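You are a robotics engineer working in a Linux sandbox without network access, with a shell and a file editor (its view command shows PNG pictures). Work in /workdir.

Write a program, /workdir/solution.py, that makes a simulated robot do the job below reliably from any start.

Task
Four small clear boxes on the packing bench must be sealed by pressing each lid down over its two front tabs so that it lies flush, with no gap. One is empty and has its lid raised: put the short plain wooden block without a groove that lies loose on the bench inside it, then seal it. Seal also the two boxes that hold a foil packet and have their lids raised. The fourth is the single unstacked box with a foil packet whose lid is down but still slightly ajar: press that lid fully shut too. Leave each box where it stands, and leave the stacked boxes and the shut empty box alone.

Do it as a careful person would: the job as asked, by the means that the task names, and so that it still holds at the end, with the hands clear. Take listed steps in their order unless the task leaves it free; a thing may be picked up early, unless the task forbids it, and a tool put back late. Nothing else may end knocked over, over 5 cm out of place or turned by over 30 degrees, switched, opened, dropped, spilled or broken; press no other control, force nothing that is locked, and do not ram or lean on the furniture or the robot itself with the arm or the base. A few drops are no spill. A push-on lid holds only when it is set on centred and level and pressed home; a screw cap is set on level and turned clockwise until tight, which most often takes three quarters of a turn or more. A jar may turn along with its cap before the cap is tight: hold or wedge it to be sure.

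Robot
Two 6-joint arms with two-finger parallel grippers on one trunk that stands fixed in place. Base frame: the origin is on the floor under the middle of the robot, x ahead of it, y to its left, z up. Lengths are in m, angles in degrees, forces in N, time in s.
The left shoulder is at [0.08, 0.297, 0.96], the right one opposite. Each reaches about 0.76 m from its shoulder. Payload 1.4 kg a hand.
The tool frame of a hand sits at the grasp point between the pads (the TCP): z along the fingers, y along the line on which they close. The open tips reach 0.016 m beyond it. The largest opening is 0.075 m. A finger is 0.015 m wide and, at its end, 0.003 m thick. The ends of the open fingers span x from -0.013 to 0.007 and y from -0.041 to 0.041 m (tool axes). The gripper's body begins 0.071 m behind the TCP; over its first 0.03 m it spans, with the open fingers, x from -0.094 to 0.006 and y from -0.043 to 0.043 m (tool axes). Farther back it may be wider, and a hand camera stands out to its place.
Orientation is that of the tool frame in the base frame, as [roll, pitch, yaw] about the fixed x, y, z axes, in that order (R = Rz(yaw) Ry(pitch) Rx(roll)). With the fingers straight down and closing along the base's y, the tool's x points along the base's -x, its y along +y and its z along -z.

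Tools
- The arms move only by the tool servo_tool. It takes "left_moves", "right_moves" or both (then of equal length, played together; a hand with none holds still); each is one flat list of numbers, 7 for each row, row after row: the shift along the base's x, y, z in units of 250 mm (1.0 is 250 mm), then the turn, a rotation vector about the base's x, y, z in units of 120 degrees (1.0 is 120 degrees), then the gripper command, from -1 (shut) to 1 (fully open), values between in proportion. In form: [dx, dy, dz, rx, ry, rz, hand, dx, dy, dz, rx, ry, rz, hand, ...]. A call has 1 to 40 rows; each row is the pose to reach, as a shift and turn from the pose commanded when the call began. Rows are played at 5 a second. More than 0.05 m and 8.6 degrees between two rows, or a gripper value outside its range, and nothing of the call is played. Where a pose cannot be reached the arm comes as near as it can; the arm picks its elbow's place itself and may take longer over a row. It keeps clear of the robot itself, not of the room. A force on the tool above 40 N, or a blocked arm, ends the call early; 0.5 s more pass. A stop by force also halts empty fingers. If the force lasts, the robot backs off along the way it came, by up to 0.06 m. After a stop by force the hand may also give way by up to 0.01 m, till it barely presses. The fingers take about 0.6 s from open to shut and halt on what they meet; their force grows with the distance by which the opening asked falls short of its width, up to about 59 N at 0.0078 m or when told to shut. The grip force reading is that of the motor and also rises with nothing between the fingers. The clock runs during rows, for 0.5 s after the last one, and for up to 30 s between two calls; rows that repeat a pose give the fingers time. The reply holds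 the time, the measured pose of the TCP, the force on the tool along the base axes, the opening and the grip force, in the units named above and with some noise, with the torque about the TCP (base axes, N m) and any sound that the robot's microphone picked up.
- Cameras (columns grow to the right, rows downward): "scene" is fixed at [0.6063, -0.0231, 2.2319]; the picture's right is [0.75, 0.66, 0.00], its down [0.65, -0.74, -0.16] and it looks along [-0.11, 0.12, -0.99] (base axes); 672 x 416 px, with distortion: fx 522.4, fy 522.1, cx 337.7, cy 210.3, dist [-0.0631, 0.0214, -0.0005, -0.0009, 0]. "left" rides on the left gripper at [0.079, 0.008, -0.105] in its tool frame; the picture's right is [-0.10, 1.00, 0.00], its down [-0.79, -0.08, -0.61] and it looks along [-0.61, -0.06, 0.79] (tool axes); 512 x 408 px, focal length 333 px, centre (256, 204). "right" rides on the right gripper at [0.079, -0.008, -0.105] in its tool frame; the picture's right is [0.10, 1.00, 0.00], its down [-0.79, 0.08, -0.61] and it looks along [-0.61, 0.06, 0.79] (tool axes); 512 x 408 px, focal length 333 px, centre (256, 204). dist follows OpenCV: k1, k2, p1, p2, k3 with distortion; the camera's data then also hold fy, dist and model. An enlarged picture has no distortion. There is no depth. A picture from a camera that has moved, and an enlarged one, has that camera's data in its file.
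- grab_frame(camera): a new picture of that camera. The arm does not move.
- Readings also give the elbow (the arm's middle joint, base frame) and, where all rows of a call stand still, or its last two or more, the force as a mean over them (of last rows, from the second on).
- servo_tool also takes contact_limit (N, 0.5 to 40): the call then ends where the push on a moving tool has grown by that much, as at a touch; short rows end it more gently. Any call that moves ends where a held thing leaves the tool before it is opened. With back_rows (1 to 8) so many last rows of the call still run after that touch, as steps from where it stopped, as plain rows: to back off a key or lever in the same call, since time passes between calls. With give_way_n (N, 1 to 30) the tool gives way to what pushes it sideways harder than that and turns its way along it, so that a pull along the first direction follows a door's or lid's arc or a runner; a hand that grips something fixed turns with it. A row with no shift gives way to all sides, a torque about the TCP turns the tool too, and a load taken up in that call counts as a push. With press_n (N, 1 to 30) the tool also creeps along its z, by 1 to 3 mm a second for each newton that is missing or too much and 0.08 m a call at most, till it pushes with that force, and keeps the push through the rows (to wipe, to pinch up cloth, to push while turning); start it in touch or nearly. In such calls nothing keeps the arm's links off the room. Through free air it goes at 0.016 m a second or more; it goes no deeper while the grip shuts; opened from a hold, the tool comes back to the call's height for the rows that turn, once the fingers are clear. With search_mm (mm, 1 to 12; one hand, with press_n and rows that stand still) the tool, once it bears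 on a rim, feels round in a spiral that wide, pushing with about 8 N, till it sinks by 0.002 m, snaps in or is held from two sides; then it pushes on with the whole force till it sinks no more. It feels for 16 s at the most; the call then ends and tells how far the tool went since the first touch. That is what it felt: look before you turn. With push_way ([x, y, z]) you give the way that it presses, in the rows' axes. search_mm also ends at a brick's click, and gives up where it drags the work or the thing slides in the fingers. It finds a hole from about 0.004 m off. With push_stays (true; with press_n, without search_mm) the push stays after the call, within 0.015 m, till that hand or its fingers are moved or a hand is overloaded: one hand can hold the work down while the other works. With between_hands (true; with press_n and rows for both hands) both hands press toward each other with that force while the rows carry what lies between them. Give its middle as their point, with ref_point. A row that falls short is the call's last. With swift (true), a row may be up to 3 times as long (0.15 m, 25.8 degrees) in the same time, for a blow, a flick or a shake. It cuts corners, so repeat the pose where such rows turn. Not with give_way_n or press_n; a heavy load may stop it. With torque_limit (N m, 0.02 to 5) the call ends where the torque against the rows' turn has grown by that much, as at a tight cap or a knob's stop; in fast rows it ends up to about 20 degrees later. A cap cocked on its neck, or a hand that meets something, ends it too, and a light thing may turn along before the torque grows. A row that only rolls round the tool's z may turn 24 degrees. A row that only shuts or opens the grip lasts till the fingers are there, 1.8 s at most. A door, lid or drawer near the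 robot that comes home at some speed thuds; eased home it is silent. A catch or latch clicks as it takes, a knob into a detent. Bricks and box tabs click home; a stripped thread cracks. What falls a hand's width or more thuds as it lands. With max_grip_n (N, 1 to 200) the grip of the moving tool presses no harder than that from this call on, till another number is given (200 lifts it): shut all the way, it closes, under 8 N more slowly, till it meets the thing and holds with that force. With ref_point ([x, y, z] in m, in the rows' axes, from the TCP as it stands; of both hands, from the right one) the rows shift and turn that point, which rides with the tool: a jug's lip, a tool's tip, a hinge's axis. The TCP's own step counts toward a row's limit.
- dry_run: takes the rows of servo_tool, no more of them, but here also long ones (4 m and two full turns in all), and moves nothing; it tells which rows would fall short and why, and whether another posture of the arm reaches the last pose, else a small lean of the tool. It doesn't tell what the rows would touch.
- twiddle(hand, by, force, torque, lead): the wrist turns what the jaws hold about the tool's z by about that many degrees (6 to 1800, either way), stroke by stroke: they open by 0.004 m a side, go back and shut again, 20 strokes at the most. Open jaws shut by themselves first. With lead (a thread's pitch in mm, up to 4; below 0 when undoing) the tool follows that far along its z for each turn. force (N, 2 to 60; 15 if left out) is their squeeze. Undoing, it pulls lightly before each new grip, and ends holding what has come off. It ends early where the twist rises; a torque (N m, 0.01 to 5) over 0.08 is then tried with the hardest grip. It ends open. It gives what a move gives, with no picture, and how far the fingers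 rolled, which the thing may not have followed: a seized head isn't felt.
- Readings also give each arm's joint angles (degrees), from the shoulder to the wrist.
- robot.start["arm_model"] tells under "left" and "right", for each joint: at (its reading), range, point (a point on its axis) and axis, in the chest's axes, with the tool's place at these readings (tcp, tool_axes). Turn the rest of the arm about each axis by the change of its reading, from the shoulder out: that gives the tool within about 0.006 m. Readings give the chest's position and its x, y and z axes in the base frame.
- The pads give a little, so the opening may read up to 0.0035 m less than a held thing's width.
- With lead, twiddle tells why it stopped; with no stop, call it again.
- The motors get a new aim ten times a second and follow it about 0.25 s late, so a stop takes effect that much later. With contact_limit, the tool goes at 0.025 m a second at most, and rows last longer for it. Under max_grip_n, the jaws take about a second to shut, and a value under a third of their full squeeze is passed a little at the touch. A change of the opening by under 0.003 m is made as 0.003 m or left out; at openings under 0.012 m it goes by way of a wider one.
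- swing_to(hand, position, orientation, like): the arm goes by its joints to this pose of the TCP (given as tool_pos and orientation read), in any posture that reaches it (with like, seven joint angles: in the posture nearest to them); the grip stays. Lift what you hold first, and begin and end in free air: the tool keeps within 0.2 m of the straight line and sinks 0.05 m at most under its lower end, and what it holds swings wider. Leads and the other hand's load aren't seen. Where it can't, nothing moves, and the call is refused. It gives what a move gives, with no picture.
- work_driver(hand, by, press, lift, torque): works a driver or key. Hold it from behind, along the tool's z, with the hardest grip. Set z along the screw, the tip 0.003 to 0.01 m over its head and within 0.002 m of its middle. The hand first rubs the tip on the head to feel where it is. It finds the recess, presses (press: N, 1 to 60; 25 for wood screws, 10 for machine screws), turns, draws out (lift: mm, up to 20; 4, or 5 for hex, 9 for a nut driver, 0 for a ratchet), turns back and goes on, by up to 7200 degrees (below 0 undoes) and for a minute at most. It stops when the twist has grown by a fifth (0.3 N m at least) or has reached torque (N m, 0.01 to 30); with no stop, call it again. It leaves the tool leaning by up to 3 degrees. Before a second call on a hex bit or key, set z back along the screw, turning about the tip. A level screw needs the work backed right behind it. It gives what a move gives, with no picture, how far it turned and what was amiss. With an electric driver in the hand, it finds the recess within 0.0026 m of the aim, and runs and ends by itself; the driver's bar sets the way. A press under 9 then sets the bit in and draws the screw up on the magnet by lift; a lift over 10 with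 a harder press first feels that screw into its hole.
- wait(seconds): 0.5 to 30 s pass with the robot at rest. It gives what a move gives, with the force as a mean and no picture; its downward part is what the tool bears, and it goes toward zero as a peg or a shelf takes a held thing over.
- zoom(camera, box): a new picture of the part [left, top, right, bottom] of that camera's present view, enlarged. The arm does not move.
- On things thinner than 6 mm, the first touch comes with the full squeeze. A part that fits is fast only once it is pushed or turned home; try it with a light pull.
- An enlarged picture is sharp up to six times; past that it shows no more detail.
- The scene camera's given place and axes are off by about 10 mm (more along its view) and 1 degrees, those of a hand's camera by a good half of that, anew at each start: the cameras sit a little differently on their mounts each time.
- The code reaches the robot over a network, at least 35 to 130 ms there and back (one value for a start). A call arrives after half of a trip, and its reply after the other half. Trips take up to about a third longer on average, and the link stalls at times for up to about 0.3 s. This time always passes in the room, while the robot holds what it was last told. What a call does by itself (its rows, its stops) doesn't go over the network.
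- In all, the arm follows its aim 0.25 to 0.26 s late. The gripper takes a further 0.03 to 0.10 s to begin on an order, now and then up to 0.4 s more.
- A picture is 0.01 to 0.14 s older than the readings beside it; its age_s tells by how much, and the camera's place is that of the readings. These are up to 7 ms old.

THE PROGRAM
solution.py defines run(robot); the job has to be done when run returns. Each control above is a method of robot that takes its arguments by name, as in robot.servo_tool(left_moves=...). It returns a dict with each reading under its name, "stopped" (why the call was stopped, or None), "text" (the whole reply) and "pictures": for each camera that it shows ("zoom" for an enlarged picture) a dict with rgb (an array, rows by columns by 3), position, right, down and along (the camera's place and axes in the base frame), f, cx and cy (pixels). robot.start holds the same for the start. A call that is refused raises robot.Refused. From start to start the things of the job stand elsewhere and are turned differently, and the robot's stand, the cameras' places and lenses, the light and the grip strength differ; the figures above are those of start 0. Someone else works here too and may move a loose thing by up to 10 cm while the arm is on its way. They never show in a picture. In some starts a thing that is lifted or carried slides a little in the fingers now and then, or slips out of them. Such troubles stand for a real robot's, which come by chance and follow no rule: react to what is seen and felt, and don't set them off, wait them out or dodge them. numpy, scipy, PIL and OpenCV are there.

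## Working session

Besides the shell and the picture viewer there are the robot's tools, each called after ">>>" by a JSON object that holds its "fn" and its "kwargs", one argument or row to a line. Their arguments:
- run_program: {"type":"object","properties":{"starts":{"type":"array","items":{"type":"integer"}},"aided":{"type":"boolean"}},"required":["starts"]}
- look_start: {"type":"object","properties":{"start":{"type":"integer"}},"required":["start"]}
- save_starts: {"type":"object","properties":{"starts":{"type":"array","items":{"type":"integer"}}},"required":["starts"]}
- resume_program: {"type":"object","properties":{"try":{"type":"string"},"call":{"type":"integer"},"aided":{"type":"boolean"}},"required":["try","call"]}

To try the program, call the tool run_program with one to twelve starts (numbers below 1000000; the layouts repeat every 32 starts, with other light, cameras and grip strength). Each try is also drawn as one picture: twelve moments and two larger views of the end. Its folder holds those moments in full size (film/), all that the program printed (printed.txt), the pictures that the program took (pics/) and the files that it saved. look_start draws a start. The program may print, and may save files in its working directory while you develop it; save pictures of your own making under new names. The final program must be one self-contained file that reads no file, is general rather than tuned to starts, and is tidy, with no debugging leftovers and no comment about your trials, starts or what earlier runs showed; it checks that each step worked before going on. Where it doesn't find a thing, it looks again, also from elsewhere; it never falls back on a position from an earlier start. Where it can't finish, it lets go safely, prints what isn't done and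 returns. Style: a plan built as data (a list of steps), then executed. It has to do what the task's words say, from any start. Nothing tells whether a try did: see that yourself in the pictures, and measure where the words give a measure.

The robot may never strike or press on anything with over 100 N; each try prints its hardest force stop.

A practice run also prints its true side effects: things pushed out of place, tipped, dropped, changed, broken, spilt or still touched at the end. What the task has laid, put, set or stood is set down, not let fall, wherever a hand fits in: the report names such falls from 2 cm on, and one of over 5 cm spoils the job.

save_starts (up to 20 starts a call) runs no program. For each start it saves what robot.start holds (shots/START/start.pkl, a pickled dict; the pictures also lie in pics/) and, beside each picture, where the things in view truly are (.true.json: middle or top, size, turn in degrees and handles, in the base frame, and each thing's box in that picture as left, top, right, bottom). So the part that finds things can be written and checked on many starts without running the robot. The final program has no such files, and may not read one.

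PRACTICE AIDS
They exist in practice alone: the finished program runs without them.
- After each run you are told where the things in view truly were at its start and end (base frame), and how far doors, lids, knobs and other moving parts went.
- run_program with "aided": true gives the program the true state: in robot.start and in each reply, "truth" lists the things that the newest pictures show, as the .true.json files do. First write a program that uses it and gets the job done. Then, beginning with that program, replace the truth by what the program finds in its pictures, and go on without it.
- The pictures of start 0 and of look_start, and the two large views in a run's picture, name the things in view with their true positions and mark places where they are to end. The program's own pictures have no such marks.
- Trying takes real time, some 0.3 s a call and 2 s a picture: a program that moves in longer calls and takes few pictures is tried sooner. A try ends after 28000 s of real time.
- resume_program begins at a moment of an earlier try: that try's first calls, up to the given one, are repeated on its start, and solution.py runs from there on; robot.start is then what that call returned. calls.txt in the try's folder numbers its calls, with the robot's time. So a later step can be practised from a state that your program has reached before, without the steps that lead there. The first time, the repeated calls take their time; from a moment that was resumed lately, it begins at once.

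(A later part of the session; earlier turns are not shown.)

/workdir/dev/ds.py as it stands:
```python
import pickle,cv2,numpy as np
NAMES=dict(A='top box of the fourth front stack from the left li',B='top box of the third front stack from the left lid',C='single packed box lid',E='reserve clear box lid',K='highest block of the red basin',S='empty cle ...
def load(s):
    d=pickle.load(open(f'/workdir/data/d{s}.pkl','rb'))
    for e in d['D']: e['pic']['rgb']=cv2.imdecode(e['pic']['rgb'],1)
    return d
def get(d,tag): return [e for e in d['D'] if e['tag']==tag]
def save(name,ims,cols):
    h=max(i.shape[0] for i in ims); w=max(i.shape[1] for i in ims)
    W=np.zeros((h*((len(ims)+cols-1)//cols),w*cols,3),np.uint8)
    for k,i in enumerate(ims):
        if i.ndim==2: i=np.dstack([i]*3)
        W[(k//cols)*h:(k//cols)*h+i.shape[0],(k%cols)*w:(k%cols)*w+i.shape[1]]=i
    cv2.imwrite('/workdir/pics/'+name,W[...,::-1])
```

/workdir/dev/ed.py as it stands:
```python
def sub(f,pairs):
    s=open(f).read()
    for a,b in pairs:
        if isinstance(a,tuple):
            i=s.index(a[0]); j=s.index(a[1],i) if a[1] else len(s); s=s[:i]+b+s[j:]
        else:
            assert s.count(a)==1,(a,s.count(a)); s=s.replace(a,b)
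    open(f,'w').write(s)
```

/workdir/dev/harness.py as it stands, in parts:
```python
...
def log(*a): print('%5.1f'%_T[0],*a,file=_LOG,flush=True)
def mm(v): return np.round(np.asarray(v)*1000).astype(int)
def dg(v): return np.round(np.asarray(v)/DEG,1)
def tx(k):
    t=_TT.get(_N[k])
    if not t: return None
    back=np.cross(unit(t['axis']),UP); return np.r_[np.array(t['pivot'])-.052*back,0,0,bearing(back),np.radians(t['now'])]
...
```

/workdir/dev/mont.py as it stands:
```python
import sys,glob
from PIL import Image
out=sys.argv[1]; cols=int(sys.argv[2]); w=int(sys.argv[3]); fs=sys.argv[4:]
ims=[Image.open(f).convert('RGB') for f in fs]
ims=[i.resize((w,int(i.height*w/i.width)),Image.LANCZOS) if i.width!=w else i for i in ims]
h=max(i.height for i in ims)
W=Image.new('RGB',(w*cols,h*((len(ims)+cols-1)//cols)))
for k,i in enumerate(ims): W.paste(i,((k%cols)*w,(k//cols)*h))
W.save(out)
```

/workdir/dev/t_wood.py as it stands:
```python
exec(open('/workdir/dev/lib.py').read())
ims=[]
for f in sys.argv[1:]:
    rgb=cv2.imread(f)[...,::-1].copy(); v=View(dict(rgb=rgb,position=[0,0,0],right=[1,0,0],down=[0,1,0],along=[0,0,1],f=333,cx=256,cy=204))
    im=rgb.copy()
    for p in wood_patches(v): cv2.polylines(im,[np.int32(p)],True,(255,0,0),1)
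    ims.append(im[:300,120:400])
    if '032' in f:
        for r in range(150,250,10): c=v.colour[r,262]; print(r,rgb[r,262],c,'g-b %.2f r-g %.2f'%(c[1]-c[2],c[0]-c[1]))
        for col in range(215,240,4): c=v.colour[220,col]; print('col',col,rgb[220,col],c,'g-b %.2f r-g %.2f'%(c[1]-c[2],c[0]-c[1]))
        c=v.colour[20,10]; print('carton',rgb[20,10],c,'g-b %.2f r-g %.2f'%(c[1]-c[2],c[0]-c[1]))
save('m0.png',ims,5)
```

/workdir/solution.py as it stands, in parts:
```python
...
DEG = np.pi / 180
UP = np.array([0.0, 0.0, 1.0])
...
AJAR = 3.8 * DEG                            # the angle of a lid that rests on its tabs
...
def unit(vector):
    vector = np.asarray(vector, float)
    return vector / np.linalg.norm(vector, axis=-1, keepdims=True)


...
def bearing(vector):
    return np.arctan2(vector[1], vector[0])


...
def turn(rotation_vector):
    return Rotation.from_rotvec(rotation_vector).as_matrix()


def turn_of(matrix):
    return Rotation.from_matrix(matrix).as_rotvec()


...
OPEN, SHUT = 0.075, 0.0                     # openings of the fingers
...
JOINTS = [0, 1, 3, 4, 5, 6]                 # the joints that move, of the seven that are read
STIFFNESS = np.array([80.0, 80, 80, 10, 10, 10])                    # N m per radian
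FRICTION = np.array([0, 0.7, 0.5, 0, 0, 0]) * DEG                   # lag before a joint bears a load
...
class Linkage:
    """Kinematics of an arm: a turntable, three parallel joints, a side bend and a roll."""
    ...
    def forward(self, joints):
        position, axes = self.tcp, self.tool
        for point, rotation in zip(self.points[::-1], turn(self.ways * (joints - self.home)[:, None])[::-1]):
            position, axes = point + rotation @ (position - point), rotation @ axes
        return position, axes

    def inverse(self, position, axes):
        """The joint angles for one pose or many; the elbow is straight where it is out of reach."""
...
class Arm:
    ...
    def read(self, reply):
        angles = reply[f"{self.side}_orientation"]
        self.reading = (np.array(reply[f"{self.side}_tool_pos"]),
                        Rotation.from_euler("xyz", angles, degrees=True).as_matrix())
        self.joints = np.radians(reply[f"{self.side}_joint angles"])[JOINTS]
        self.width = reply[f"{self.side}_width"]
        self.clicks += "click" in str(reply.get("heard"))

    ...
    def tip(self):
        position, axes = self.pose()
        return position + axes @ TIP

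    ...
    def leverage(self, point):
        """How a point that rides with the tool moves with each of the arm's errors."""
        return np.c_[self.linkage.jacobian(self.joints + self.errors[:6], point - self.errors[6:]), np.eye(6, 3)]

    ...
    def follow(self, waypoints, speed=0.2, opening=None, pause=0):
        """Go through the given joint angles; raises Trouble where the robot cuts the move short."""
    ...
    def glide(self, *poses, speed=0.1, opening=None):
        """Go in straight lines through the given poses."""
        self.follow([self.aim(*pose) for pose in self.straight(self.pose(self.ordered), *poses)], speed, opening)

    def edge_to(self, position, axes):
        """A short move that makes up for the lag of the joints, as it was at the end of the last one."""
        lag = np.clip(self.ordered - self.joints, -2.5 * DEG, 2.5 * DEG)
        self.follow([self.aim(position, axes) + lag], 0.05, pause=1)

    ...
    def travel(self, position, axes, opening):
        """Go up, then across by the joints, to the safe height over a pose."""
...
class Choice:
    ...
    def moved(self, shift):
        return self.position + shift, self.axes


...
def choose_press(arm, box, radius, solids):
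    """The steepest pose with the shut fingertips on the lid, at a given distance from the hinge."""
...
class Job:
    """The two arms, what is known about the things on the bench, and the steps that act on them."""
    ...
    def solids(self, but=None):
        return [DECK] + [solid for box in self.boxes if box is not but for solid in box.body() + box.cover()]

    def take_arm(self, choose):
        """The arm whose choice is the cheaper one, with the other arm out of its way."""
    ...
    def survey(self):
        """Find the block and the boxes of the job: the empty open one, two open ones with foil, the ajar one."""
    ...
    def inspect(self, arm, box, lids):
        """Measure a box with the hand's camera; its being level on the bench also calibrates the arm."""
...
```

```bash
cd /workdir; for s in 22 25 3 9; do cp runs/014_start$s/data.pkl data/r014_$s.pkl; done; cut -c1-170 runs/014_start22/log.txt | sed -n 26,52p; echo; cut -c1-170 runs/014_start3/log.txt | sed -n 8,26p
```

```text
 50.8    MOVED K [ -3   0 -22] z 0.791
 50.8   edge right [ 0.347 -0.187  0.802] off [0 0 0] [ 0.2  0.1 -0.2] tilt 27 lag [-0.   0.4  0.2 -0.3 -0.4  0.1] F [-0.3, -0.1, 1.9]
 52.0    MOVED K [  1   0 -12] z 0.779
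 52.0   edge right [ 0.347 -0.187  0.79 ] off [-1  0  0] [ 0.2  0.1 -0.2] tilt 27 lag [ 0.1  0.4  0.1 -0.2 -0.2 -0.1] F [0.5, 0.2, 3.0]
 53.7    MOVED K [ 1  0 -4] z 0.775
 61.7 fit E tint -0.006 0.24 d [ 10 -20   0] [  0.   -0.4 -12.1] lid 85.2 dist 0.30 dep 68
 61.7   insp right err (array([2, 2, 0]), 0.4, 126.9) dq [-0.2  0.1  0.7  0.7  0.8  0.6] [ 4 -1  4] mount [-3 -4 -6]
 61.7 blocks [([171, 68, -15], -82.4, 4.3), ([10, -7, -7], 1.3, 0.6)]
 61.7 >> done: put the block into the empty box
 69.0   edge right [ 0.443 -0.194  0.92 ] off [-1  0  1] [0.1 0.1 0.1] tilt 0 lag [ 0.1  0.6  0.7 -0.7  0.2  0.5] F [-0.1, -0.1, 1.0]
 70.7   edge right [ 0.443 -0.194  0.89 ] off [-2  1  8] [ 0.2  0.3 -0. ] tilt 0 lag [-0.   1.2  1.5 -2.4  0.5  0.4] F [5.2, 1.2, 8.4]
 78.9 fit E tint -0.006 0.24 d [0 0 0] [ 0.1 -0.2  0. ] lid 90.6 dist 0.29 dep 68
 78.9   insp right err (array([2, 2, 0]), 0.4, 126.9) dq [-0.2  0.1  0.8  0.7  0.8  0.6] [ 4 -1  4] mount [-3 -4 -6]
 78.9 >> could not lower the lid of the empty box: the lid is still raised
 86.7   edge right [ 0.45  -0.196  0.917] off [ 1  1 -1] [ 0.  -0.2 -0.2] tilt 0 lag [-0.1  1.  -0.8  0.4 -0.1  0.2] F [-0.9, -0.4, 1.6]
 88.1   edge right [ 0.45  -0.196  0.887] off [-2  2 16] [ 0.3  0.3 -0.2] tilt 0 lag [-0.3  1.8  1.5 -2.9  0.3 -0.2] F [2.4, 0.2, 7.7]
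 96.9 fit E tint -0.006 0.24 d [0 0 0] [ 0.1 -0.1  0. ] lid 94.2 dist 0.30 dep 68
 96.9   insp right err (array([2, 2, 0]), 0.4, 126.9) dq [-0.2  0.1  0.8  0.8  0.8  0.6] [ 4 -1  4] mount [-3 -4 -6]
 96.9 >> could not lower the lid of the empty box: the lid is still raised
105.0   edge right [ 0.455 -0.197  0.914] off [-1 -1 -2] [-0.1  0.3 -0.1] tilt 0 lag [-0.3  0.5 -0.4 -0.1 -0.1  0.2] F [-5.3, -0.8, -0.7]
106.5   edge right [ 0.455 -0.197  0.884] off [-4  1 21] [ 0.6 -0.1 -0.2] tilt 0 lag [-0.3  2.5  1.1 -3.3  0.5  0.1] F [-2.9, -0.2, 9.5]
115.3 fit E tint -0.008 0.26 d [0 1 0] [ 0.  -0.1  0.1] lid 101.0 dist 0.30 dep 68
115.3   insp right err (array([2, 3, 0]), 0.4, 126.9) dq [-0.3  0.1  0.8  0.8  0.8  0.6] [ 4 -1  4] mount [-3 -4 -6]
115.3 >> could not lower the lid of the empty box: the lid is still raised
122.8   edge right [ 0.465 -0.199  0.909] off [-1  1  8] [ 0.2 -0.9  0.1] tilt 0 lag [-0.3  1.4  0.5 -0.6  0.1  0.2] F [1.9, 0.5, 5.9]
124.4   edge right [ 0.465 -0.199  0.879] off [-1  1 35] [ 1.1 -2.2 -0.1] tilt 0 lag [-0.2  5.2  2.3 -3.9  0.9  0.1] F [0.9, -0.5, 19.7]
133.2 fit E tint -0.005 0.26 d [0 0 0] [-0.4 -0.  -0.1] lid 100.7 dist 0.30 dep 68

 10.0 blocks [([8, 13, -5], 0.4, 1.8)]
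 22.8 fit E tint -0.001 0.43 d [ -6 -13   2] [-0.2  0.   4.6] lid 84.1 dist 0.29 dep 67
 22.8   insp right err (array([ 8, 14,  1]), 1.6, 85.0) dq [-0.9 -0.  -0.1 -0.  -0.2  2.9] [ 2 13 -2] mount [-4  6  8]
 22.8 blocks [([296, 56, -10], -41.3, 13.9)]
 28.4 blocks [([-73, 311, -10], 32.2, 10.9), ([8, 22, -2], 1.5, 0.2)]
 31.8 blocks [([6, 22, -1], 1.5, 0.2)]
 34.5   edge right [0.252 0.006 0.804] off [0 0 1] [ 0.4 -0.1  0. ] tilt 0 lag [ 0.2  0.7  0.4 -0.4  0.3  0.1] F [0.2, -1.2, 2.5]
 35.7   edge right [0.254 0.009 0.79 ] off [-2 -3 -3] [-0.6  0.3  0. ] tilt 0 lag [ 0.2  0.4 -0.  -0.4  0.2  0.1] F [-1.6, -4.3, 0.0]
 36.7   edge right [0.256 0.011 0.78 ] off [-1 -1  1] [-0.3  0.1 -0.1] tilt 0 lag [ 0.1  0.4  0.  -0.8  0.1 -0. ] F [-1.3, -4.0, 1.4]
 36.7 blocks [([-82, 185, -6], 75.0, 1.8), ([6, 24, -17], 1.8, 2.7)]
 42.2 blocks [([9, 24, -3], 1.7, 0.2)]
 45.6 blocks [([8, 21, -1], 1.2, 0.2)]
 47.8   edge right [0.253 0.005 0.804] off [-1 -1 -1] [ 0.2 -0.1 -0.1] tilt 0 lag [-0.3  0.6  0.1 -0.   0.1  0. ] F [-0.8, -1.1, 1.5]
 49.0   edge right [0.256 0.008 0.79 ] off [-2 -4 -2] [-0.7  0.5 -0.1] tilt 0 lag [-0.2  0.5 -0.3 -0.3  0.1  0. ] F [-2.9, -2.7, 0.9]
 50.2   edge right [0.258 0.01  0.78 ] off [0 0 1] [-0.2  0.1 -0.1] tilt 0 lag [-0.2  0.5 -0.  -0.8  0.1  0. ] F [-1.7, -2.7, 1.1]
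 50.2 blocks [([7, 23, -17], 2.0, 2.9)]
 55.7 blocks [([9, 23, -4], 1.6, 0.2)]
 59.0 blocks [([8, 21, -1], 1.2, 0.2)]
 61.7   edge right [0.253 0.004 0.804] off [-1  0  0] [ 0.1 -0.2  0.1] tilt 0 lag [-0.4  0.7  0.  -0.2 -0.1  0. ] F [-0.7, 0.8, 1.7]
```

```bash
cd /workdir && for s in 25 9; do sed -n '/fit C/,$p' runs/014_start$s/log.txt | cut -c1-190 | sed 's/\[-0.0, -0.0, -0.0,/[/; s/  */ /g'; echo; done
```

```text
184.3 fit C tint 0.042 0.24 d [ 11 -11 1] [0.8 0.8 0.1] lid -1.3 dist 0.33 dep 61
184.3 insp left err (array([ 3, -46, -2]), 0.4, 3.8) dq [ 0.6 0.3 0.4 1.2 -1.5 -2.3] [ 0 -20 1] mount [-6 -3 8]
191.3 edge left [0.737 0.04 0.831] off [0 1 3] [-0.1 0. 0.1] tilt 52 lag [ 0.1 0.2 1.2 -0.9 0. -0.3] F [1.2, 0.4, 1.5]
192.5 edge left [0.737 0.04 0.818] off [1 0 5] [-0.1 -0.2 0. ] tilt 52 lag [ 0.1 0.1 2.2 -1.5 0. -0.4] F [-3.6, 0.6, 2.9]
193.7 MOVED C [6 0 0] z 0.79
193.7 edge left [0.737 0.04 0.805] off [ 7 -1 13] [-1.2 -3.4 0. ] tilt 52 lag [ 0.1 1.4 -0.4 3.3 0.3 -0.6] F [6.9, -0.9, 0.7]
194.7 push tip [757 34 806] q [14.3 81.4 33.3 7.4 86.9 89.1] lag [-0. 2.1 0.3 5. 0.6 -0.7] F [0.7, 0.1, 2.0] [ 3.3]
195.6 MOVED C [4 1 0] z 0.79
195.6 push tip [758 37 805] q [14.1 81.3 34. 6.4 87. 89. ] lag [ 0.2 3.2 0.3 8.2 0.9 -1. ] F [7.7, -2.3, 2.9] [ 3.0]
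196.6 push tip [758 40 803] q [14. 81.4 33.4 7.7 87.4 89.1] lag [ 0.3 4.1 1.5 9. 1. -1.4] F [-10.6, 2.4, 7.9] [ 2.6]
197.7 push tip [758 40 800] q [14.1 81.5 33.9 7.1 87.9 89.1] lag [ 0.2 5. 1.6 11.8 0.9 -1.8] F [8.3, -2.0, 6.2] [ 2.4]
198.7 push tip [757 41 798] q [14.1 81.4 34.1 7.6 88.2 89.2] lag [ 0.1 6.1 2. 13.4 1. -2.3] F [-7.2, 2.0, 11.0] [ 2.4]
199.6 MOVED C [3 4 0] z 0.79
199.6 push tip [759 43 797] q [14. 82.2 32.7 8.1 88.5 89.2] lag [ 0.2 6.3 4.1 15.1 1.2 -2.7] F [3.0, -1.4, 11.0] [ 2.2]
200.6 push tip [760 44 796] q [14. 82.7 31.8 8.6 88.9 89.2] lag [ 0.2 6.8 5.6 16.7 1.2 -3.1] F [-0.8, 0.7, 13.7] [ 2.1]
201.6 MOVED C [3 4 0] z 0.79
201.6 push tip [759 46 790] q [13.9 82.6 33.4 7. 89.1 89.3] lag [ 0.3 7.9 4.6 20.5 1.5 -3.6] F [3.5, 0.2, 15.1] [ 1.9]
205.0 >> could not press the lid of the ajar box: the tabs did not click
209.4 fit C tint 0.051 0.23 d [ 7 20 3] [-0.5 -0.2 0.2] lid 4.2 dist 0.33 dep 55
209.4 insp left err (array([ -7, -39, 0]), 0.4, 3.8) dq [ 1.1 0.4 0.4 1.1 -1.3 -2.1] [ 0 -22 1] mount [-5 -3 7]
216.2 edge left [0.737 0.054 0.833] off [ 0 3 -2] [-0. 0.2 0.1] tilt 50 lag [ 0.2 0.8 -0.6 0.1 0.3 -0.2] F [-1.1, 1.5, 0.4]
217.4 edge left [0.737 0.054 0.82 ] off [0 0 4] [-0.1 -0.1 -0.1] tilt 50 lag [ 0.3 1.3 -0.6 -0.2 0.5 -0.2] F [-4.9, 1.4, 2.6]
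218.6 MOVED C [ 1 -3 0] z 0.79
218.6 edge left [0.737 0.054 0.807] off [ 5 0 13] [-0.6 -1.9 0.1] tilt 50 lag [ 0.4 2.3 -1.2 1.4 0.5 -0.3] F [-3.0, 1.2, 3.5]
219.5 push tip [755 51 808] q [12.5 81.7 28.7 15.4 86.8 88.4] lag [ 0.1 2.3 0.5 4.3 0.7 -0.6] F [7.1, -1.5, 1.9] [ 3.2]
220.5 MOVED C [3 0 0] z 0.79
220.5 push tip [756 51 805] q [12.5 82.3 28.2 15.2 87. 88.4] lag [ 0.1 2.7 1.6 6.6 1. -0.9] F [9.1, -1.9, 3.3] [ 2.6]
221.6 push tip [754 50 805] q [12.6 82.7 26.8 16.9 87.1 88.5] lag [-0. 3.3 3.7 7. 1.3 -1.4] F [5.9, -2.0, 5.5] [ 2.5]
222.6 push tip [755 52 802] q [12.5 83.1 26.7 16.7 87.3 88.5] lag [ 0.1 3.9 4.4 9.3 1.6 -1.8] F [-3.6, 0.7, 8.6] [ 2.4]
223.5 MOVED C [2 2 0] z 0.79
223.5 push tip [755 54 799] q [12.4 82.8 28. 15.6 87.4 88.5] lag [ 0.1 5.2 3.7 12.5 2. -2.2] F [4.1, -0.6, 9.1] [ 2.2]
224.5 push tip [756 55 798] q [12.4 82.5 29. 14.7 87.7 88.6] lag [ 0.1 6.5 3.3 15.5 2.1 -2.6] F [3.7, -0.2, 11.3] [ 2.0]
225.6 push tip [755 54 796] q [12.5 82.8 28.9 14.5 87.9 88.7] lag [ 0. 7.2 4. 17.8 2.4 -3.1] F [-4.2, 1.7, 13.4] [ 1.9]
226.5 MOVED C [2 3 0] z 0.79
226.5 HEARD click STOP None
226.5 push tip [755 56 792] q [12.4 83.4 28.2 15.1 88.2 88.7] lag [ 0.1 7.6 5.4 19.3 2.6 -3.5] F [5.4, -1.7, 13.4] [ -0.0]
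228.7 MOVED C [ 2 -2 -1] z 0.789
229.9 MOVED C [ 2 0 -2] z 0.787
229.9 >> done: press the lid of the ajar box

197.4 fit C tint 0.048 0.23 d [-11 -5 9] [-0.3 -0.7 -0.2] lid 3.7 dist 0.35 dep 51
197.4 insp right err (array([ 4, -3, 4]), -0.2, 3.8) dq [-0.3 0.4 -1. -1.3 0.9 2.5] [-6 7 -2] mount [-4 2 8]
204.2 edge right [ 0.772 -0.371 0.837] off [1 1 5] [ 0. -0.5 0.2] tilt 50 lag [ 0.1 0.9 0. 0. 0.6 -0.1] F [0.1, -0.8, 0.9]
205.4 edge right [ 0.772 -0.371 0.824] off [ 0 0 -1] [-0.3 -0. -0.2] tilt 50 lag [-0.1 1.3 -0.8 0.6 0.1 -0. ] F [1.3, 0.0, 0.7]
206.5 edge right [ 0.772 -0.371 0.811] off [ 3 -1 8] [-0.3 -1. -0.2] tilt 50 lag [-0.1 1.8 -0.7 1.1 -0.2 -0.1] F [-7.2, 2.0, 2.4]
207.7 push tip [ 788 -374 806] q [ -9.9 82.5 29.4 18.8 87. 100.5] lag [-0.1 1.7 1.7 3.9 0.5 -0.6] F [5.8, -0.8, 2.6] [ 3.3]
208.6 MOVED C [ 2 -2 0] z 0.79
208.6 push tip [ 787 -376 805] q [-10. 82.5 29.5 18.9 87.3 100.4] lag [-0. 2.7 2.2 6. 0.6 -0.9] F [8.0, -1.5, 4.0] [ 3.0]
209.8 MOVED C [ 1 -3 0] z 0.79
209.8 push tip [ 788 -379 801] q [-10.1 82.6 30.3 17.6 87.6 100.4] lag [ 0.1 3.6 2. 9.6 0.8 -1.3] F [-3.3, -0.2, 7.2] [ 2.5]
210.7 MOVED C [ 0 -4 0] z 0.79
210.7 push tip [ 786 -380 800] q [-10.1 82.8 29.6 18.8 88.2 100.4] lag [ 0. 4.5 3.4 10.6 0.7 -1.6] F [-3.2, 0.1, 8.8] [ 2.3]
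211.7 MOVED C [ 0 -4 0] z 0.79
211.7 push tip [ 787 -383 798] q [-10.2 82.9 30.2 17.6 88.7 100.4] lag [ 0.1 5.4 3.4 14. 0.6 -2. ] F [6.3, -2.7, 9.2] [ 2.1]
212.6 MOVED C [ 0 -4 0] z 0.79
212.6 push tip [ 786 -387 795] q [-10.4 82.8 31. 16.8 89. 100.2] lag [ 0.2 6.5 3.2 17.1 0.8 -2.1] F [8.6, -1.0, 9.7] [ 1.9]
215.7 MOVED C [ 0 -1 -3] z 0.787
215.7 >> could not press the lid of the ajar box: the tabs did not click
220.1 fit C tint 0.061 0.25 d [ 6 -12 -3] [ 1.3 0.4 -2.2] lid 4.6 dist 0.32 dep 54
220.1 insp right err (array([5, 3, 4]), 0.5, 3.8) dq [-0.2 0.5 -1.3 -1.2 0.9 2.2] [-7 9 -3] mount [-4 2 8]
227.2 edge right [ 0.776 -0.377 0.833] off [ 0 0 -1] [-0.1 0. 0.2] tilt 52 lag [-0.1 0.8 -0.5 0.1 0.2 -0.2] F [8.9, -1.5, -0.4]
228.3 edge right [ 0.776 -0.377 0.82 ] off [2 0 6] [-0.2 -0.5 0.2] tilt 52 lag [-0.1 0.6 1. -0.7 0.2 0. ] F [1.6, -0.1, 2.0]
229.7 MOVED C [ 1 -1 3] z 0.79
229.7 edge right [ 0.776 -0.377 0.807] off [ 4 -1 9] [-0.4 -1.9 -0. ] tilt 52 lag [-0.1 1.4 -0. 1.5 0.2 0. ] F [-9.5, 1.3, 2.9]
230.8 push tip [ 792 -380 804] q [-10.4 83. 30.7 14.5 87.1 100.8] lag [-0.1 1.9 1.6 3.4 0.3 -0.5] F [-10.5, 2.9, 5.5] [ 3.3]
231.8 MOVED C [ 2 -6 0] z 0.79
231.8 push tip [ 794 -383 803] q [-10.5 83.2 31.4 12.5 87.4 100.8] lag [-0. 2.8 1.5 7.7 0.4 -0.8] F [11.0, -2.5, 2.2] [ 2.5]
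232.8 MOVED C [ 1 -5 0] z 0.79
232.8 push tip [ 793 -387 802] q [-10.7 83.5 30.6 13.6 87.8 100.8] lag [ 0.2 3.5 3. 8.9 0.5 -1.2] F [5.3, -3.1, 5.7] [ 2.4]
233.8 MOVED C [ 0 -7 -1] z 0.789
233.8 push tip [ 792 -392 797] q [-10.9 83.6 31.1 13.2 88.8 100.8] lag [ 0.3 4.4 3.1 11.6 -0.1 -1.6] F [-5.2, -0.5, 10.0] [ 2.2]
235.3 MOVED C [-1 3 0] z 0.789
236.6 >> could not press the lid of the ajar box: the tabs did not click
240.8 fit C tint 0.069 0.22 d [ 3 -22 -3] [ 0.3 -0.2 0.3] lid 4.8 dist 0.33 dep 51
240.8 insp right err (array([5, 0, 1]), 0.8, 3.8) dq [ 0. 0.4 -1.4 -0.9 1. 2.4] [-6 9 -4] mount [-4 2 8]
247.6 edge right [ 0.781 -0.398 0.83 ] off [1 1 4] [-0.1 -0.4 -0. ] tilt 54 lag [-0.2 1.2 -0.7 0.6 0.2 0.1] F [0.1, -0.1, 1.4]
248.7 edge right [ 0.781 -0.398 0.817] off [ 1 -1 1] [-0. -0.3 -0.1] tilt 54 lag [-0.2 0.9 -0.1 0.7 0.1 -0. ] F [-2.1, 1.4, 1.5]
249.9 edge right [ 0.781 -0.398 0.804] off [ 3 -2 12] [-0.2 -1.3 -0.2] tilt 54 lag [-0.1 1.5 0.4 0.8 0. -0.1] F [-6.8, 2.0, 4.1]
250.8 push tip [ 797 -402 806] q [-11.3 84.4 28.4 13.9 91.2 101.2] lag [-0.2 2.3 1.4 3.5 0.5 -0.5] F [2.4, 0.0, 2.7] [ 3.4]
251.8 push tip [ 797 -402 803] q [-11.3 84.6 29.1 12.5 91.1 101.2] lag [-0.2 3.1 1.3 7.3 0.9 -0.9] F [6.5, -0.4, 5.6] [ 2.9]
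252.7 push tip [ 796 -403 801] q [-11.4 84.7 28.9 13.2 91.1 101.1] lag [-0.1 4. 2.2 9. 1.3 -1.2] F [-3.6, 0.8, 8.2] [ 2.5]
253.8 push tip [ 795 -403 799] q [-11.4 85.3 27.6 14.5 91.1 101.1] lag [-0.2 4.5 4.2 10.1 1.6 -1.6] F [-6.8, 2.3, 11.7] [ 2.3]
254.7 push tip [ 795 -403 797] q [-11.4 85.1 28.5 13.7 91.2 101.1] lag [-0.2 5.7 3.9 13.3 1.8 -2. ] F [-3.8, 1.4, 12.4] [ 2.0]
255.8 push tip [ 795 -402 795] q [-11.3 85. 29.2 13. 91.3 101.1] lag [-0.4 6.8 3.9 16.4 2. -2.4] F [-1.4, 1.3, 12.7] [ 1.8]
256.7 HEARD click STOP None
256.7 push tip [ 794 -402 792] q [-11.3 85.3 28.9 13.4 91.3 100.9] lag [-0.4 7.6 4.8 18.4 2.4 -2.5] F [3.1, 0.5, 14.3] [ -0.0]
260.2 >> done: press the lid of the ajar box
```

```bash
cd /workdir && for r in 012_start4 012_start22 014_start22 014_start25 014_start3 014_start9; do echo -n "$r: "; awk '/edge/{n=0} /push tip/{n++; if(c){split($0,a,"F \\["); split(a[2],b,"]"); split(b[1],f,","); printf "%d(%s) ", 1+2*n, f[3]; c=0}} /HEARD click/{c=1}' runs/$r/log.txt; echo; done; cut -c1-150 runs/014_start22/log.txt | sed -n 8,26p; grep -h "^ *[0-9.]* fit" runs/014_*/log.txt | awk '{printf "%s %s %s lid %s | ", $3,$5,$6,$(NF-4)}'
```

```text
012_start4: 11( 10.5) 13( 9.8) 9( 8.7) 9( 7.8) 
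012_start22: 21( 17.2) 13( 10.4) 19( 15.7) 
014_start22: 19( 18.1) 15( 12.4) 17( 14.0) 
014_start25: 11( 11.2) 9( 8.6) 13( 12.4) 17( 13.4) 
014_start3: 9( 9.6) 13( 13.0) 7( 6.8) 11( 10.0) 
014_start9: 13( 12.1) 9( 9.9) 9( 10.3) 15( 14.3) 
 10.5 blocks [([4, -14, -1], 0.4, 0.6), ([673, 991, 4], -68.8, 4.8)]
 23.4 fit E tint -0.003 0.30 d [-2 24  0] [ 1.4 -1.1  1.1] lid 84.2 dist 0.30 dep 68
 23.4   insp right err (array([ 6, -8,  0]), 0.2, 85.0) dq [-0.3  0.1  0.7  0.6  0.9  0.7] [  7 -10   4] mount [-3 -4 -6]
 23.4 blocks []
 28.4 blocks [([2, -8, -5], -0.3, 0.3)]
 31.8 blocks [([-2, -9, -3], 0.0, 0.2)]
 34.1   edge right [ 0.225 -0.242  0.804] off [ 1  0 -1] [ 0.  -0.1  0.1] tilt 20 lag [ 0.1  0.1  0.7 -0.4 -0.1  0.1] F [1.1, -1.0, 1.2]
 35.4   edge right [ 0.225 -0.243  0.789] off [-1  0  0] [ 0.  -0.1 -0. ] tilt 20 lag [ 0.1  0.3  0.4 -0.1 -0.1  0. ] F [2.1, -0.8, 1.2]
 36.6   edge right [ 0.224 -0.243  0.779] off [-1  0  1] [-0.  -0.1 -0. ] tilt 20 lag [-0.   0.6  0.1 -0.1 -0.2 -0.1] F [0.1, 0.1, 1.8]
 36.6 blocks [([-4, -10, -1], 0.6, 0.2)]
 38.5 held [17  1 18] change [-1  1  0] [0. 6. 0.] misfit 0.6 w 0.0241
 42.1    MOVED K [72 92 43] z 0.814
 42.1 held [16  1 21] change [-1  0  3] [ 0.  -6.7 -0. ] misfit 0.6 w 0.0241
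 48.0    MOVED K [68  4  2] z 0.816
 48.0    MOVED E [  8 -32   0] z 0.787
 48.0 held [16  1 21] change [0 0 0] [ 0.  -1.5 -0. ] misfit 0.2 w 0.0241
 49.4    MOVED K [ 4 -1 -3] z 0.813
 49.4   edge right [ 0.347 -0.187  0.818] off [ 3 -1  5] [-0.  -1.  -0.2] tilt 27 lag [-0.1  0.4  0.3 -0.3 -0.6  0.3] F [-3.4, 1.5, 1.5]
 50.8    MOVED K [ -3   0 -22] z 0.791
E -0.003 0.30 lid 84.2 | E -0.006 0.24 lid 85.2 | E -0.006 0.24 lid 90.6 | E -0.006 0.24 lid 94.2 | E -0.008 0.26 lid 101.0 | E -0.005 0.26 lid 100.7 | B 0.000 0.25 lid 78.9 | B 0.049 0.25 lid 1.1 | A 0.003 0.32 lid 79.7 | A 0.059 0.33 lid 1.0 | C 0.063 0.26 lid 3.9 | E 0.007 0.41 lid 84.8 | E 0.001 0.42 lid 84.3 | E 0.063 0.29 lid 2.7 | B 0.000 0.33 lid 75.2 | B 0.059 0.26 lid -0.7 | A -0.001 0.30 lid 79.5 | A 0.049 0.27 lid 1.6 | C 0.042 0.24 lid -1.3 | C 0.051 0.23 lid 4.2 | E -0.001 0.43 lid 84.1 | E -0.002 0.43 lid 84.2 | E -0.001 0.43 lid 84.1 | E -0.001 0.42 lid 84.1 | E -0.001 0.41 lid 84.2 | E 0.046 0.32 lid 1.3 | B -0.004 0.35 lid 79.2 | B 0.058 0.35 lid 0.6 | A 0.000 0.31 lid 79.3 | A 0.056 0.33 lid 0.8 | C 0.053 0.28 lid 3.8 | E 0.002 0.37 lid 84.3 | E 0.001 0.36 lid 84.3 | E 0.048 0.28 lid 1.2 | B 0.000 0.38 lid 79.2 | B 0.061 0.36 lid 0.4 | A 0.001 0.31 lid 78.6 | A 0.059 0.34 lid 1.4 | C 0.048 0.23 lid 3.7 | C 0.061 0.25 lid 4.6 | C 0.069 0.22 lid 4.8 | 
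```

```bash
cd /workdir && python3 dev/mont.py pics/m0.png 4 380 $(ls runs/014_start22/pics/*right.png | sed -n '2p;6,9p') $(ls runs/014_start3/pics/*right.png | sed -n 5p); python3 dev/t_wood.py $(ls runs/014_start3/pics/*right.png | sed -n 5p) >/dev/null; cp pics/m0.png pics/m1.png;  python3 dev/mont.py pics/m0.png 3 420 $(ls runs/014_start22/pics/*right.png | sed -n '2p;6,9p') pics/m1.png
```

```text
(no output)
```

View /workdir/pics/m0.png

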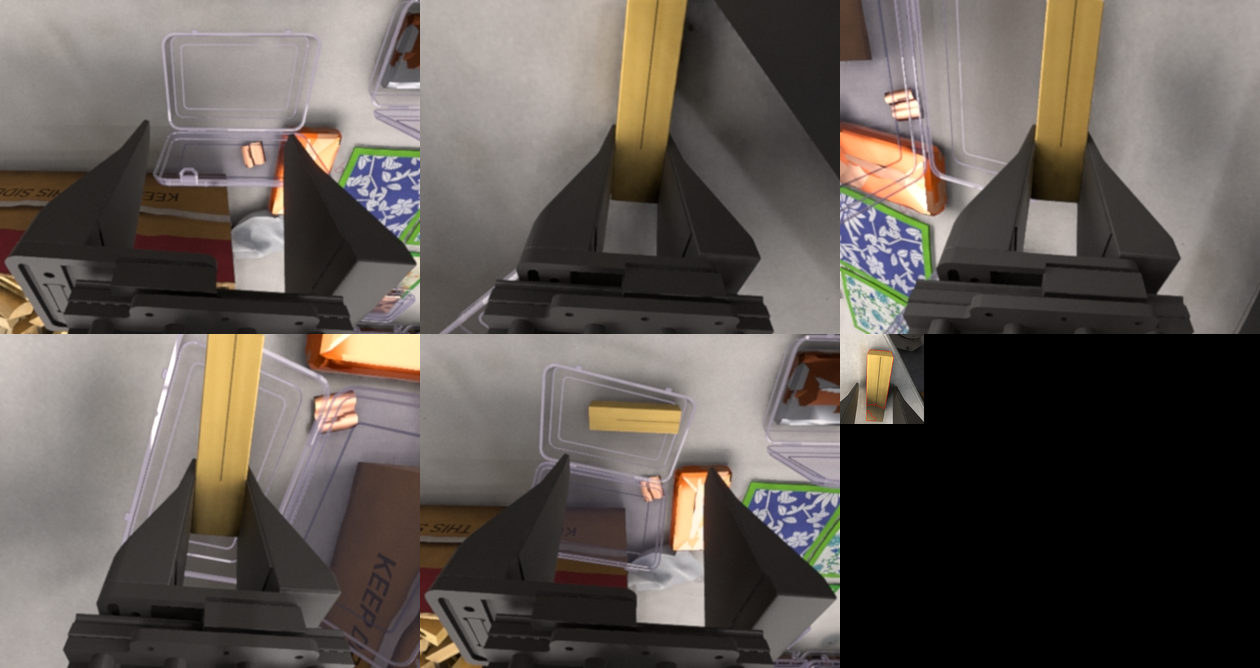

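```bash
cd /workdir
cat > dev/t_fk.py <<'E'
exec(open('/workdir/dev/lib.py').read())
import pickle
for s in (3,9,22,25):
    d=pickle.load(open(f'data/r014_{s}.pkl','rb')); st=pickle.load(open(f'shots/{s}/start.pkl','rb'))
    for side in('left','right'):
        L=Linkage(st['arm_model'][side],st['chest position']); E=[];Q=[]
        for n,kw,o,dt in d['C']:
            if side+'_moves' in kw:
                q=np.radians(o[side+'_joint angles'])[JOINTS]; p,R=L.forward(q); R0=Rotation.from_euler('xyz',o[side+'_orientation'],degrees=True).as_matrix()
                E.append(np.r_[(p-o[side+'_tool_pos'])*1000,turn_of(R@R0.T)/DEG]); Q.append((L.inverse(np.array(o[side+'_tool_pos']),R0)-q)/DEG)
        print(s,side,np.abs(E).max(0).round(1),np.std(E,0).round(1),'ik',np.abs(Q).max(0).round(1))
print(st['arm_model']['left'])
E
python3 dev/t_fk.py
cat > dev/e5.py <<'E'

def _run(robot):
    job=Job(robot); box=job.survey()[2][0]
    arm=job.take_arm(lambda arm: choose_press(arm,box,.074,job.solids(box))); job.inspect(arm,box,[AJAR])
    for bias,forces in ((0,[12,16]),(.05,[16]),(0,[16]),(-.08,[16]),(-.16,[16]),(0,[20]),(0,[24]),(0,[28]),(-.08,[28]),(-.08,[34])):
        x0=tx('C'); press=choose_press(arm,box,.074,job.solids(box))
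        if arm.place is box: arm.travel(press.position,press.axes,SHUT); arm.glide(press.moved(.035*UP))
        for h in (.015,.006,-.004): arm.edge_to(*press.moved(h*UP))
        lev=arm.leverage(arm.tip())[:3,:6]; out=unit((box.middle-arm.linkage.base)*[1,1,0]); give=(bias*out-UP)@lev/STIFFNESS
        rest=arm.joints+FRICTION*np.sign(give); x1=tx('C'); t0=_T[0]
        try:
            for f in forces: arm.follow([rest+f*give],.235)
        except Trouble as e: pass
        x2=tx('C'); o=_S['last']; lag=arm.ordered-arm.joints
        try: arm.follow([rest],.235)
        except Trouble: log('again')
        arm.glide(press.moved(.025*UP)); x3=tx('C'); A=turn(UP*bearing(out))
        log('RES',bias,forces,'cmd',dg(f*give),'lag',dg(lag),'F',o[arm.side+'_force'],'dt %.1f'%(o['t']-t0),o['stopped'],'touch',mm((x1-x0)[:3]@A),'push',mm((x2-x1)[:3]@A),'off',mm((x3-x2)[:3]@A),dg(x3[6]))
        box.middle=box.middle+(x3-x0)[:3]; box.yaw+=x3[5]-x0[5]; box.lid=x3[6]
E
cat src/p*.py dev/harness.py dev/e5.py > solution.py
```

```text
3 left [0.7 0.7 1.  0.1 0.1 0.1] [0.2 0.3 0.3 0.  0.  0.1] ik [0.1 0.3 0.5 0.2 0.1 0.1]
3 right [0.6 0.7 0.6 0.1 0.1 0.1] [0.2 0.2 0.2 0.  0.  0.1] ik [0.1 0.1 0.3 0.2 0.1 0.1]
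9 left [0.6 0.6 0.9 0.1 0.1 0.1] [0.3 0.3 0.4 0.  0.1 0.1] ik [0.1 0.4 0.8 0.4 0.1 0.1]
9 right [0.7 0.8 1.1 0.1 0.1 0.1] [0.2 0.3 0.3 0.  0.1 0.1] ik [0.1 0.4 0.7 0.4 0.1 0.1]
22 left [0.7 0.8 1.  0.1 0.2 0.1] [0.2 0.3 0.4 0.  0.1 0.1] ik [0.1 0.4 1.  0.6 0.1 0.1]
22 right [0.7 0.5 0.6 0.1 0.2 0.1] [0.2 0.2 0.2 0.  0.1 0. ] ik [0.1 0.1 0.3 0.2 0.1 0.1]
25 left [0.8 0.8 1.3 0.1 0.1 0.1] [0.3 0.3 0.4 0.  0.  0. ] ik [0.1 0.2 0.6 0.3 0.1 0.2]
25 right [0.6 0.5 0.7 0.1 0.1 0.1] [0.2 0.2 0.3 0.1 0.1 0.1] ik [0.1 0.2 0.3 0.2 0.1 0.1]
{'at': [25.82, 6.79, 0.0, 92.27, 80.7, 89.6, 25.79], 'range': [[-148.0, 173.0], [-88.0, 118.0], [0.0, 0.0], [2.0, 175.0], [-88.0, 88.0], [2.0, 178.0], [-118.0, 118.0]], 'point': [[0.06, 0.3, -0.0409], [0.078, 0.2913, 0.0], [0.078, 0.2913, 0.0], [0.1061, 0.2777, 0.2621], [0.3324, 0.1682, 0.2828], [0.3682, 0.1508, 0.209], [0.3327, 0.1678, 0.1735]], 'axis': [[0.0, 0.0, -1.0], [0.4356, 0.9001, 0.0], [0.0, 0.0, 0.0], [0.4356, 0.9001, 0.0], [0.4356, 0.9001, 0.0], [0.9001, -0.4356, 0.0042], [-0.0007, 0.0081, 1.0]], 'slides': [False, False, False, False, False, False, False], 'tcp': [0.2888, 0.1667, 0.0425], 'tool_axes': [[-1.0, 0.0006, -0.0007], [0.0006, 1.0, -0.0081], [0.0007, -0.0081, -1.0]]}
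```

>>> {"fn": "run_program", "kwargs": {
  "starts": [9,3],
  "aided": true
}}

```text
start 9: the program ran to its end; ended at 101 s after 69 calls; force stops 1, the hardest at 40 N; side effects: box work was pushed out of place; block carton is still touched; picture: runs/015_start9/film.png
truly, at the start (base frame, m): highest block of the red basin middle [0.247, -0.077, 0.771], turned 79.0 degrees; reserve clear box top [0.334, -0.221, 0.763], turned -142.0 degrees; reserve clear box lid middle [0.367, -0.263, 0.841], turned to 85.0 degrees (shut 0.0, open 175.0); top box of the fourth front stack from the left li middle [0.704, 0.021, 0.841], turned to 80.0 degrees (shut 0.0, open 175.0); top box of the third front stack from the left lid middle [0.519, -0.1, 0.841], turned to 80.0 degrees (shut 0.0, open 175.0); single packed box lid middle [0.79, -0.385, 0.801], turned to 3.8 degrees (shut 0.0, open 175.0); reserve clear box middle [0.333, -0.219, 0.773], turned -142.0 degrees; half-round grooved block middle [0.309, -0.458, 0.9], turned -153.0 degrees; grooved block middle [0.311, -0.451, 0.883], turned -147.0 degrees; half-round grooved block middle [0.41, -0.431, 0.9], turned 105.0 degrees; square foil scrap middle [0.417, -0.281, 0.763], its own corners [[0.439, -0.28, 0.76], [0.412, -0.26, 0.76], [0.395, -0.283, 0.764], [0.422, -0.303, 0.765]], 100% lying open; half-round grooved block middle [0.385, -0.447, 0.882], turned 94.0 degrees; boxed foil packet middle [0.486, -0.059, 0.775], turned -142.0 degrees; grooved block middle [0.44, -0.423, 0.869], turned -54.0 degrees; grooved block middle [0.437, -0.444, 0.895], turned -75.0 degrees; top box of the third front stack from the left middle [0.487, -0.06, 0.773], turned -142.0 degrees
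truly, at the end (base frame, m): highest block of the red basin middle [0.247, -0.077, 0.771], turned 79.0 degrees; reserve clear box top [0.334, -0.221, 0.763], turned -142.0 degrees; reserve clear box lid middle [0.367, -0.263, 0.841], turned to 85.0 degrees (shut 0.0, open 175.0); top box of the fourth front stack from the left li middle [0.704, 0.021, 0.841], turned to 80.0 degrees (shut 0.0, open 175.0); top box of the third front stack from the left lid middle [0.519, -0.1, 0.841], turned to 80.0 degrees (shut 0.0, open 175.0); single packed box lid middle [0.749, -0.435, 0.796], turned to -0.0 degrees (shut 0.0, open 175.0); single box's foil packet middle [0.754, -0.442, 0.778], turned -155.0 degrees; single packed box middle [0.748, -0.434, 0.776], turned -156.0 degrees; leaf print mat middle [0.782, -0.329, 0.762], its own corners [[0.823, -0.223, 0.762], [0.673, -0.311, 0.762], [0.741, -0.432, 0.762], [0.892, -0.344, 0.762]], 100% lying open; stacked clear box lid middle [0.837, -0.578, 0.829], turned to -0.0 degrees (shut 0.0, open 175.0); boxed foil packet middle [0.837, -0.579, 0.811], turned -141.0 degrees; stacked clear box lid middle [0.837, -0.577, 0.794], turned to -0.0 degrees (shut 0.0, open 175.0); stacked clear box middle [0.836, -0.578, 0.809], turned -141.0 degrees; white rag middle [0.527, -0.394, 0.769], its own corners [[0.607, -0.347, 0.762], [0.548, -0.468, 0.761], [0.531, -0.425, 0.773], [0.536, -0.344, 0.765]], 54% lying open; boxed foil packet middle [0.834, -0.574, 0.775], turned -142.0 degrees; stacked clear box middle [0.837, -0.576, 0.773], turned -142.0 degrees
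truly, parts that move: reserve clear box lid turns from 0 (shut) to 175 (open) degrees: 85 at the start, 85 to 85 on the way, 85 at the end; top box of the fourth front stack from the left li turns from 0 (shut) to 175 (open) degrees: 80 at the start, 80 to 80 on the way, 80 at the end; top box of the third front stack from the left lid turns from 0 (shut) to 175 (open) degrees: 80 at the start, 80 to 80 on the way, 80 at the end; single packed box lid turns from 0 (shut) to 175 (open) degrees: 3.8 at the start, -0 to 3.8 on the way, -0 at the end; stacked clear box lid turns from 0 (shut) to 175 (open) degrees: -0 at the start, -0 to -0 on the way, -0 at the end; stacked clear box lid turns from 0 (shut) to 175 (open) degrees: -0 at the start, -0 to -0 on the way, -0 at the end; stacked clear box lid turns from 0 (shut) to 175 (open) degrees: -0 at the start, -0 to -0 on the way, -0 at the end; stacked clear box lid turns from 0 (shut) to 175 (open) degrees: -0 at the start, -0 to -0 on the way, -0 at the end
)], speed, opening)
    ~~~~~~~~~~~^^^^^^^^^^^^^^^^^^^^^^^^^^^^^^^^^^^^^^^^^^^^^^^^^^^^^^^^^^^^^^^^^^^^^^^^^^^^^^^^^^^^^^^^^^^^^^
  File "solution.py", line 1172, in g
    o=f(*a,**k); after(o,*a,**k); return o
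  File "solution.py", line 657, in follow
    self.give_up(reply["stopped"] or "out of reach")
    ~~~~~~~~~~~~^^^^^^^^^^^^^^^^^^^^^^^^^^^^^^^^^^^^
  File "solution.py", line 663, in give_up
    raise Trouble(f"the {self.side} arm did not finish its move ({reason})")
<run_path>.Trouble: the right arm did not finish its move (stopped in row 4 (right hand): the force on the tool passed its limit at 40 N (the readings are from after the stop); the commanded pose is now the measured one)

END {'E': (85.0, 0), 'B': (80.0, 0), 'A': (80.0, 0), 'C': (-0.0, 72)}
real 1706 cpu 8

start 3: the program ran to its end; ended at 81 s after 40 calls; force stops 1, the hardest at 67 N; side effects: mat blue was pushed out of place; mat leaf was pushed out of place; picture: runs/015_start3/film.png
truly, at the start (base frame, m): highest block of the red basin middle [0.25, -0.011, 0.771], turned 52.0 degrees; reserve clear box top [0.408, -0.107, 0.763], turned -92.0 degrees; reserve clear box lid middle [0.462, -0.108, 0.841], turned to 85.0 degrees (shut 0.0, open 175.0); top box of the fourth front stack from the left li middle [0.458, 0.34, 0.841], turned to 80.0 degrees (shut 0.0, open 175.0); top box of the third front stack from the left lid middle [0.437, 0.12, 0.841], turned to 80.0 degrees (shut 0.0, open 175.0); single packed box lid middle [0.83, 0.156, 0.801], turned to 3.8 degrees (shut 0.0, open 175.0); boxed foil packet middle [0.385, 0.12, 0.775], turned -90.0 degrees; top box of the third front stack from the left middle [0.386, 0.12, 0.773], turned -90.0 degrees; boxed foil packet middle [0.412, 0.34, 0.775], turned -90.0 degrees; top box of the fourth front stack from the left middle [0.407, 0.34, 0.773], turned -90.0 degrees; reserve clear box middle [0.406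, -0.107, 0.773], turned -92.0 degrees; square foil scrap middle [0.516, -0.072, 0.763], its own corners [[0.529, -0.054, 0.76], [0.496, -0.063, 0.76], [0.503, -0.09, 0.764], [0.536, -0.081, 0.765]], 100% lying open; long foil scrap middle [0.491, 0.425, 0.761], its own corners [[0.478, 0.452, 0.76], [0.482, 0.397, 0.76], [0.504, 0.398, 0.76], [0.501, 0.453, 0.76]], 100% lying open; loose foil packet middle [0.544, -0.007, 0.771], turned -1.0 degrees; teal flowered mat middle [0.603, 0.273, 0.762], its own corners [[0.512, 0.349, 0.762], [0.503, 0.21, 0.762], [0.693, 0.198, 0.762], [0.701, 0.337, 0.762]], 100% lying open; blue flowered mat middle [0.601, 0.122, 0.762], its own corners [[0.513, 0.202, 0.762], [0.504, 0.057, 0.762], [0.688, 0.045, 0.762], [0.697, 0.19, 0.762]], 100% lying open
truly, at the end (base frame, m): highest block of the red basin middle [0.25, -0.011, 0.771], turned 52.0 degrees; reserve clear box top [0.408, -0.107, 0.763], turned -92.0 degrees; reserve clear box lid middle [0.462, -0.108, 0.841], turned to 85.0 degrees (shut 0.0, open 175.0); top box of the fourth front stack from the left li middle [0.458, 0.34, 0.841], turned to 80.0 degrees (shut 0.0, open 175.0); top box of the third front stack from the left lid middle [0.437, 0.12, 0.841], turned to 80.0 degrees (shut 0.0, open 175.0); single packed box lid middle [0.742, 0.177, 0.797], turned to 3.8 degrees (shut 0.0, open 175.0); leaf print mat middle [0.636, 0.212, 0.763], its own corners [[0.586, 0.309, 0.762], [0.561, 0.142, 0.765], [0.684, 0.116, 0.762], [0.71, 0.287, 0.762]], 96% lying open; single box's foil packet middle [0.734, 0.178, 0.775], turned -97.0 degrees; single packed box middle [0.741, 0.177, 0.773], turned -97.0 degrees; teal flowered mat middle [0.546, 0.286, 0.767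], its own corners [[0.469, 0.368, 0.762], [0.45, 0.233, 0.762], [0.566, 0.221, 0.765], [0.636, 0.338, 0.76]], 89% lying open; blue flowered mat middle [0.529, 0.114, 0.762], its own corners [[0.436, 0.171, 0.762], [0.454, 0.036, 0.762], [0.63, 0.058, 0.762], [0.601, 0.198, 0.762]], 100% lying open; empty clear box middle [0.597, 0.41, 0.773], turned 179.0 degrees; empty clear box lid middle [0.597, 0.409, 0.794], turned to 0.0 degrees (shut 0.0, open 175.0); loose foil packet middle [0.544, -0.007, 0.771], turned -1.0 degrees; white rag middle [0.672, -0.056, 0.769], its own corners [[0.686, 0.035, 0.762], [0.743, -0.086, 0.761], [0.7, -0.073, 0.773], [0.639, -0.018, 0.765]], 54% lying open; top box of the third front stack from the left middle [0.386, 0.12, 0.773], turned -90.0 degrees
truly, parts that move: reserve clear box lid turns from 0 (shut) to 175 (open) degrees: 85 at the start, 85 to 85 on the way, 85 at the end; top box of the fourth front stack from the left li turns from 0 (shut) to 175 (open) degrees: 80 at the start, 80 to 80 on the way, 80 at the end; top box of the third front stack from the left lid turns from 0 (shut) to 175 (open) degrees: 80 at the start, 80 to 80 on the way, 80 at the end; single packed box lid turns from 0 (shut) to 175 (open) degrees: 3.8 at the start, 3.8 to 14.4 on the way, 3.8 at the end; empty clear box lid turns from 0 (shut) to 175 (open) degrees: 0 at the start, 0 to 0 on the way, 0 at the end; stacked clear box lid turns from 0 (shut) to 175 (open) degrees: -0 at the start, -0 to -0 on the way, -0 at the end; stacked clear box lid turns from 0 (shut) to 175 (open) degrees: -0 at the start, -0 to -0 on the way, -0 at the end; stacked clear box lid turns from 0 (shut) to 175 (open) degrees: -0 at the start, -0 to -0 on the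 way, -0 at the end

    self.follow([self.aim(position, axes) + lag], 0.05, pause=1)
    ~~~~~~~~~~~^^^^^^^^^^^^^^^^^^^^^^^^^^^^^^^^^^^^^^^^^^^^^^^^^
  File "solution.py", line 1172, in g
    o=f(*a,**k); after(o,*a,**k); return o
  File "solution.py", line 657, in follow
    self.give_up(reply["stopped"] or "out of reach")
    ~~~~~~~~~~~~^^^^^^^^^^^^^^^^^^^^^^^^^^^^^^^^^^^^
  File "solution.py", line 663, in give_up
    raise Trouble(f"the {self.side} arm did not finish its move ({reason})")
<run_path>.Trouble: the left arm did not finish its move (stopped in row 29 (left hand): the force on the tool passed its limit at 67 N (the readings are from after the stop); the commanded pose is now the measured one)

END {'E': (85.0, 0), 'B': (80.0, 0), 'A': (80.0, 0), 'C': (3.8, 90)}
real 209 cpu 7
```

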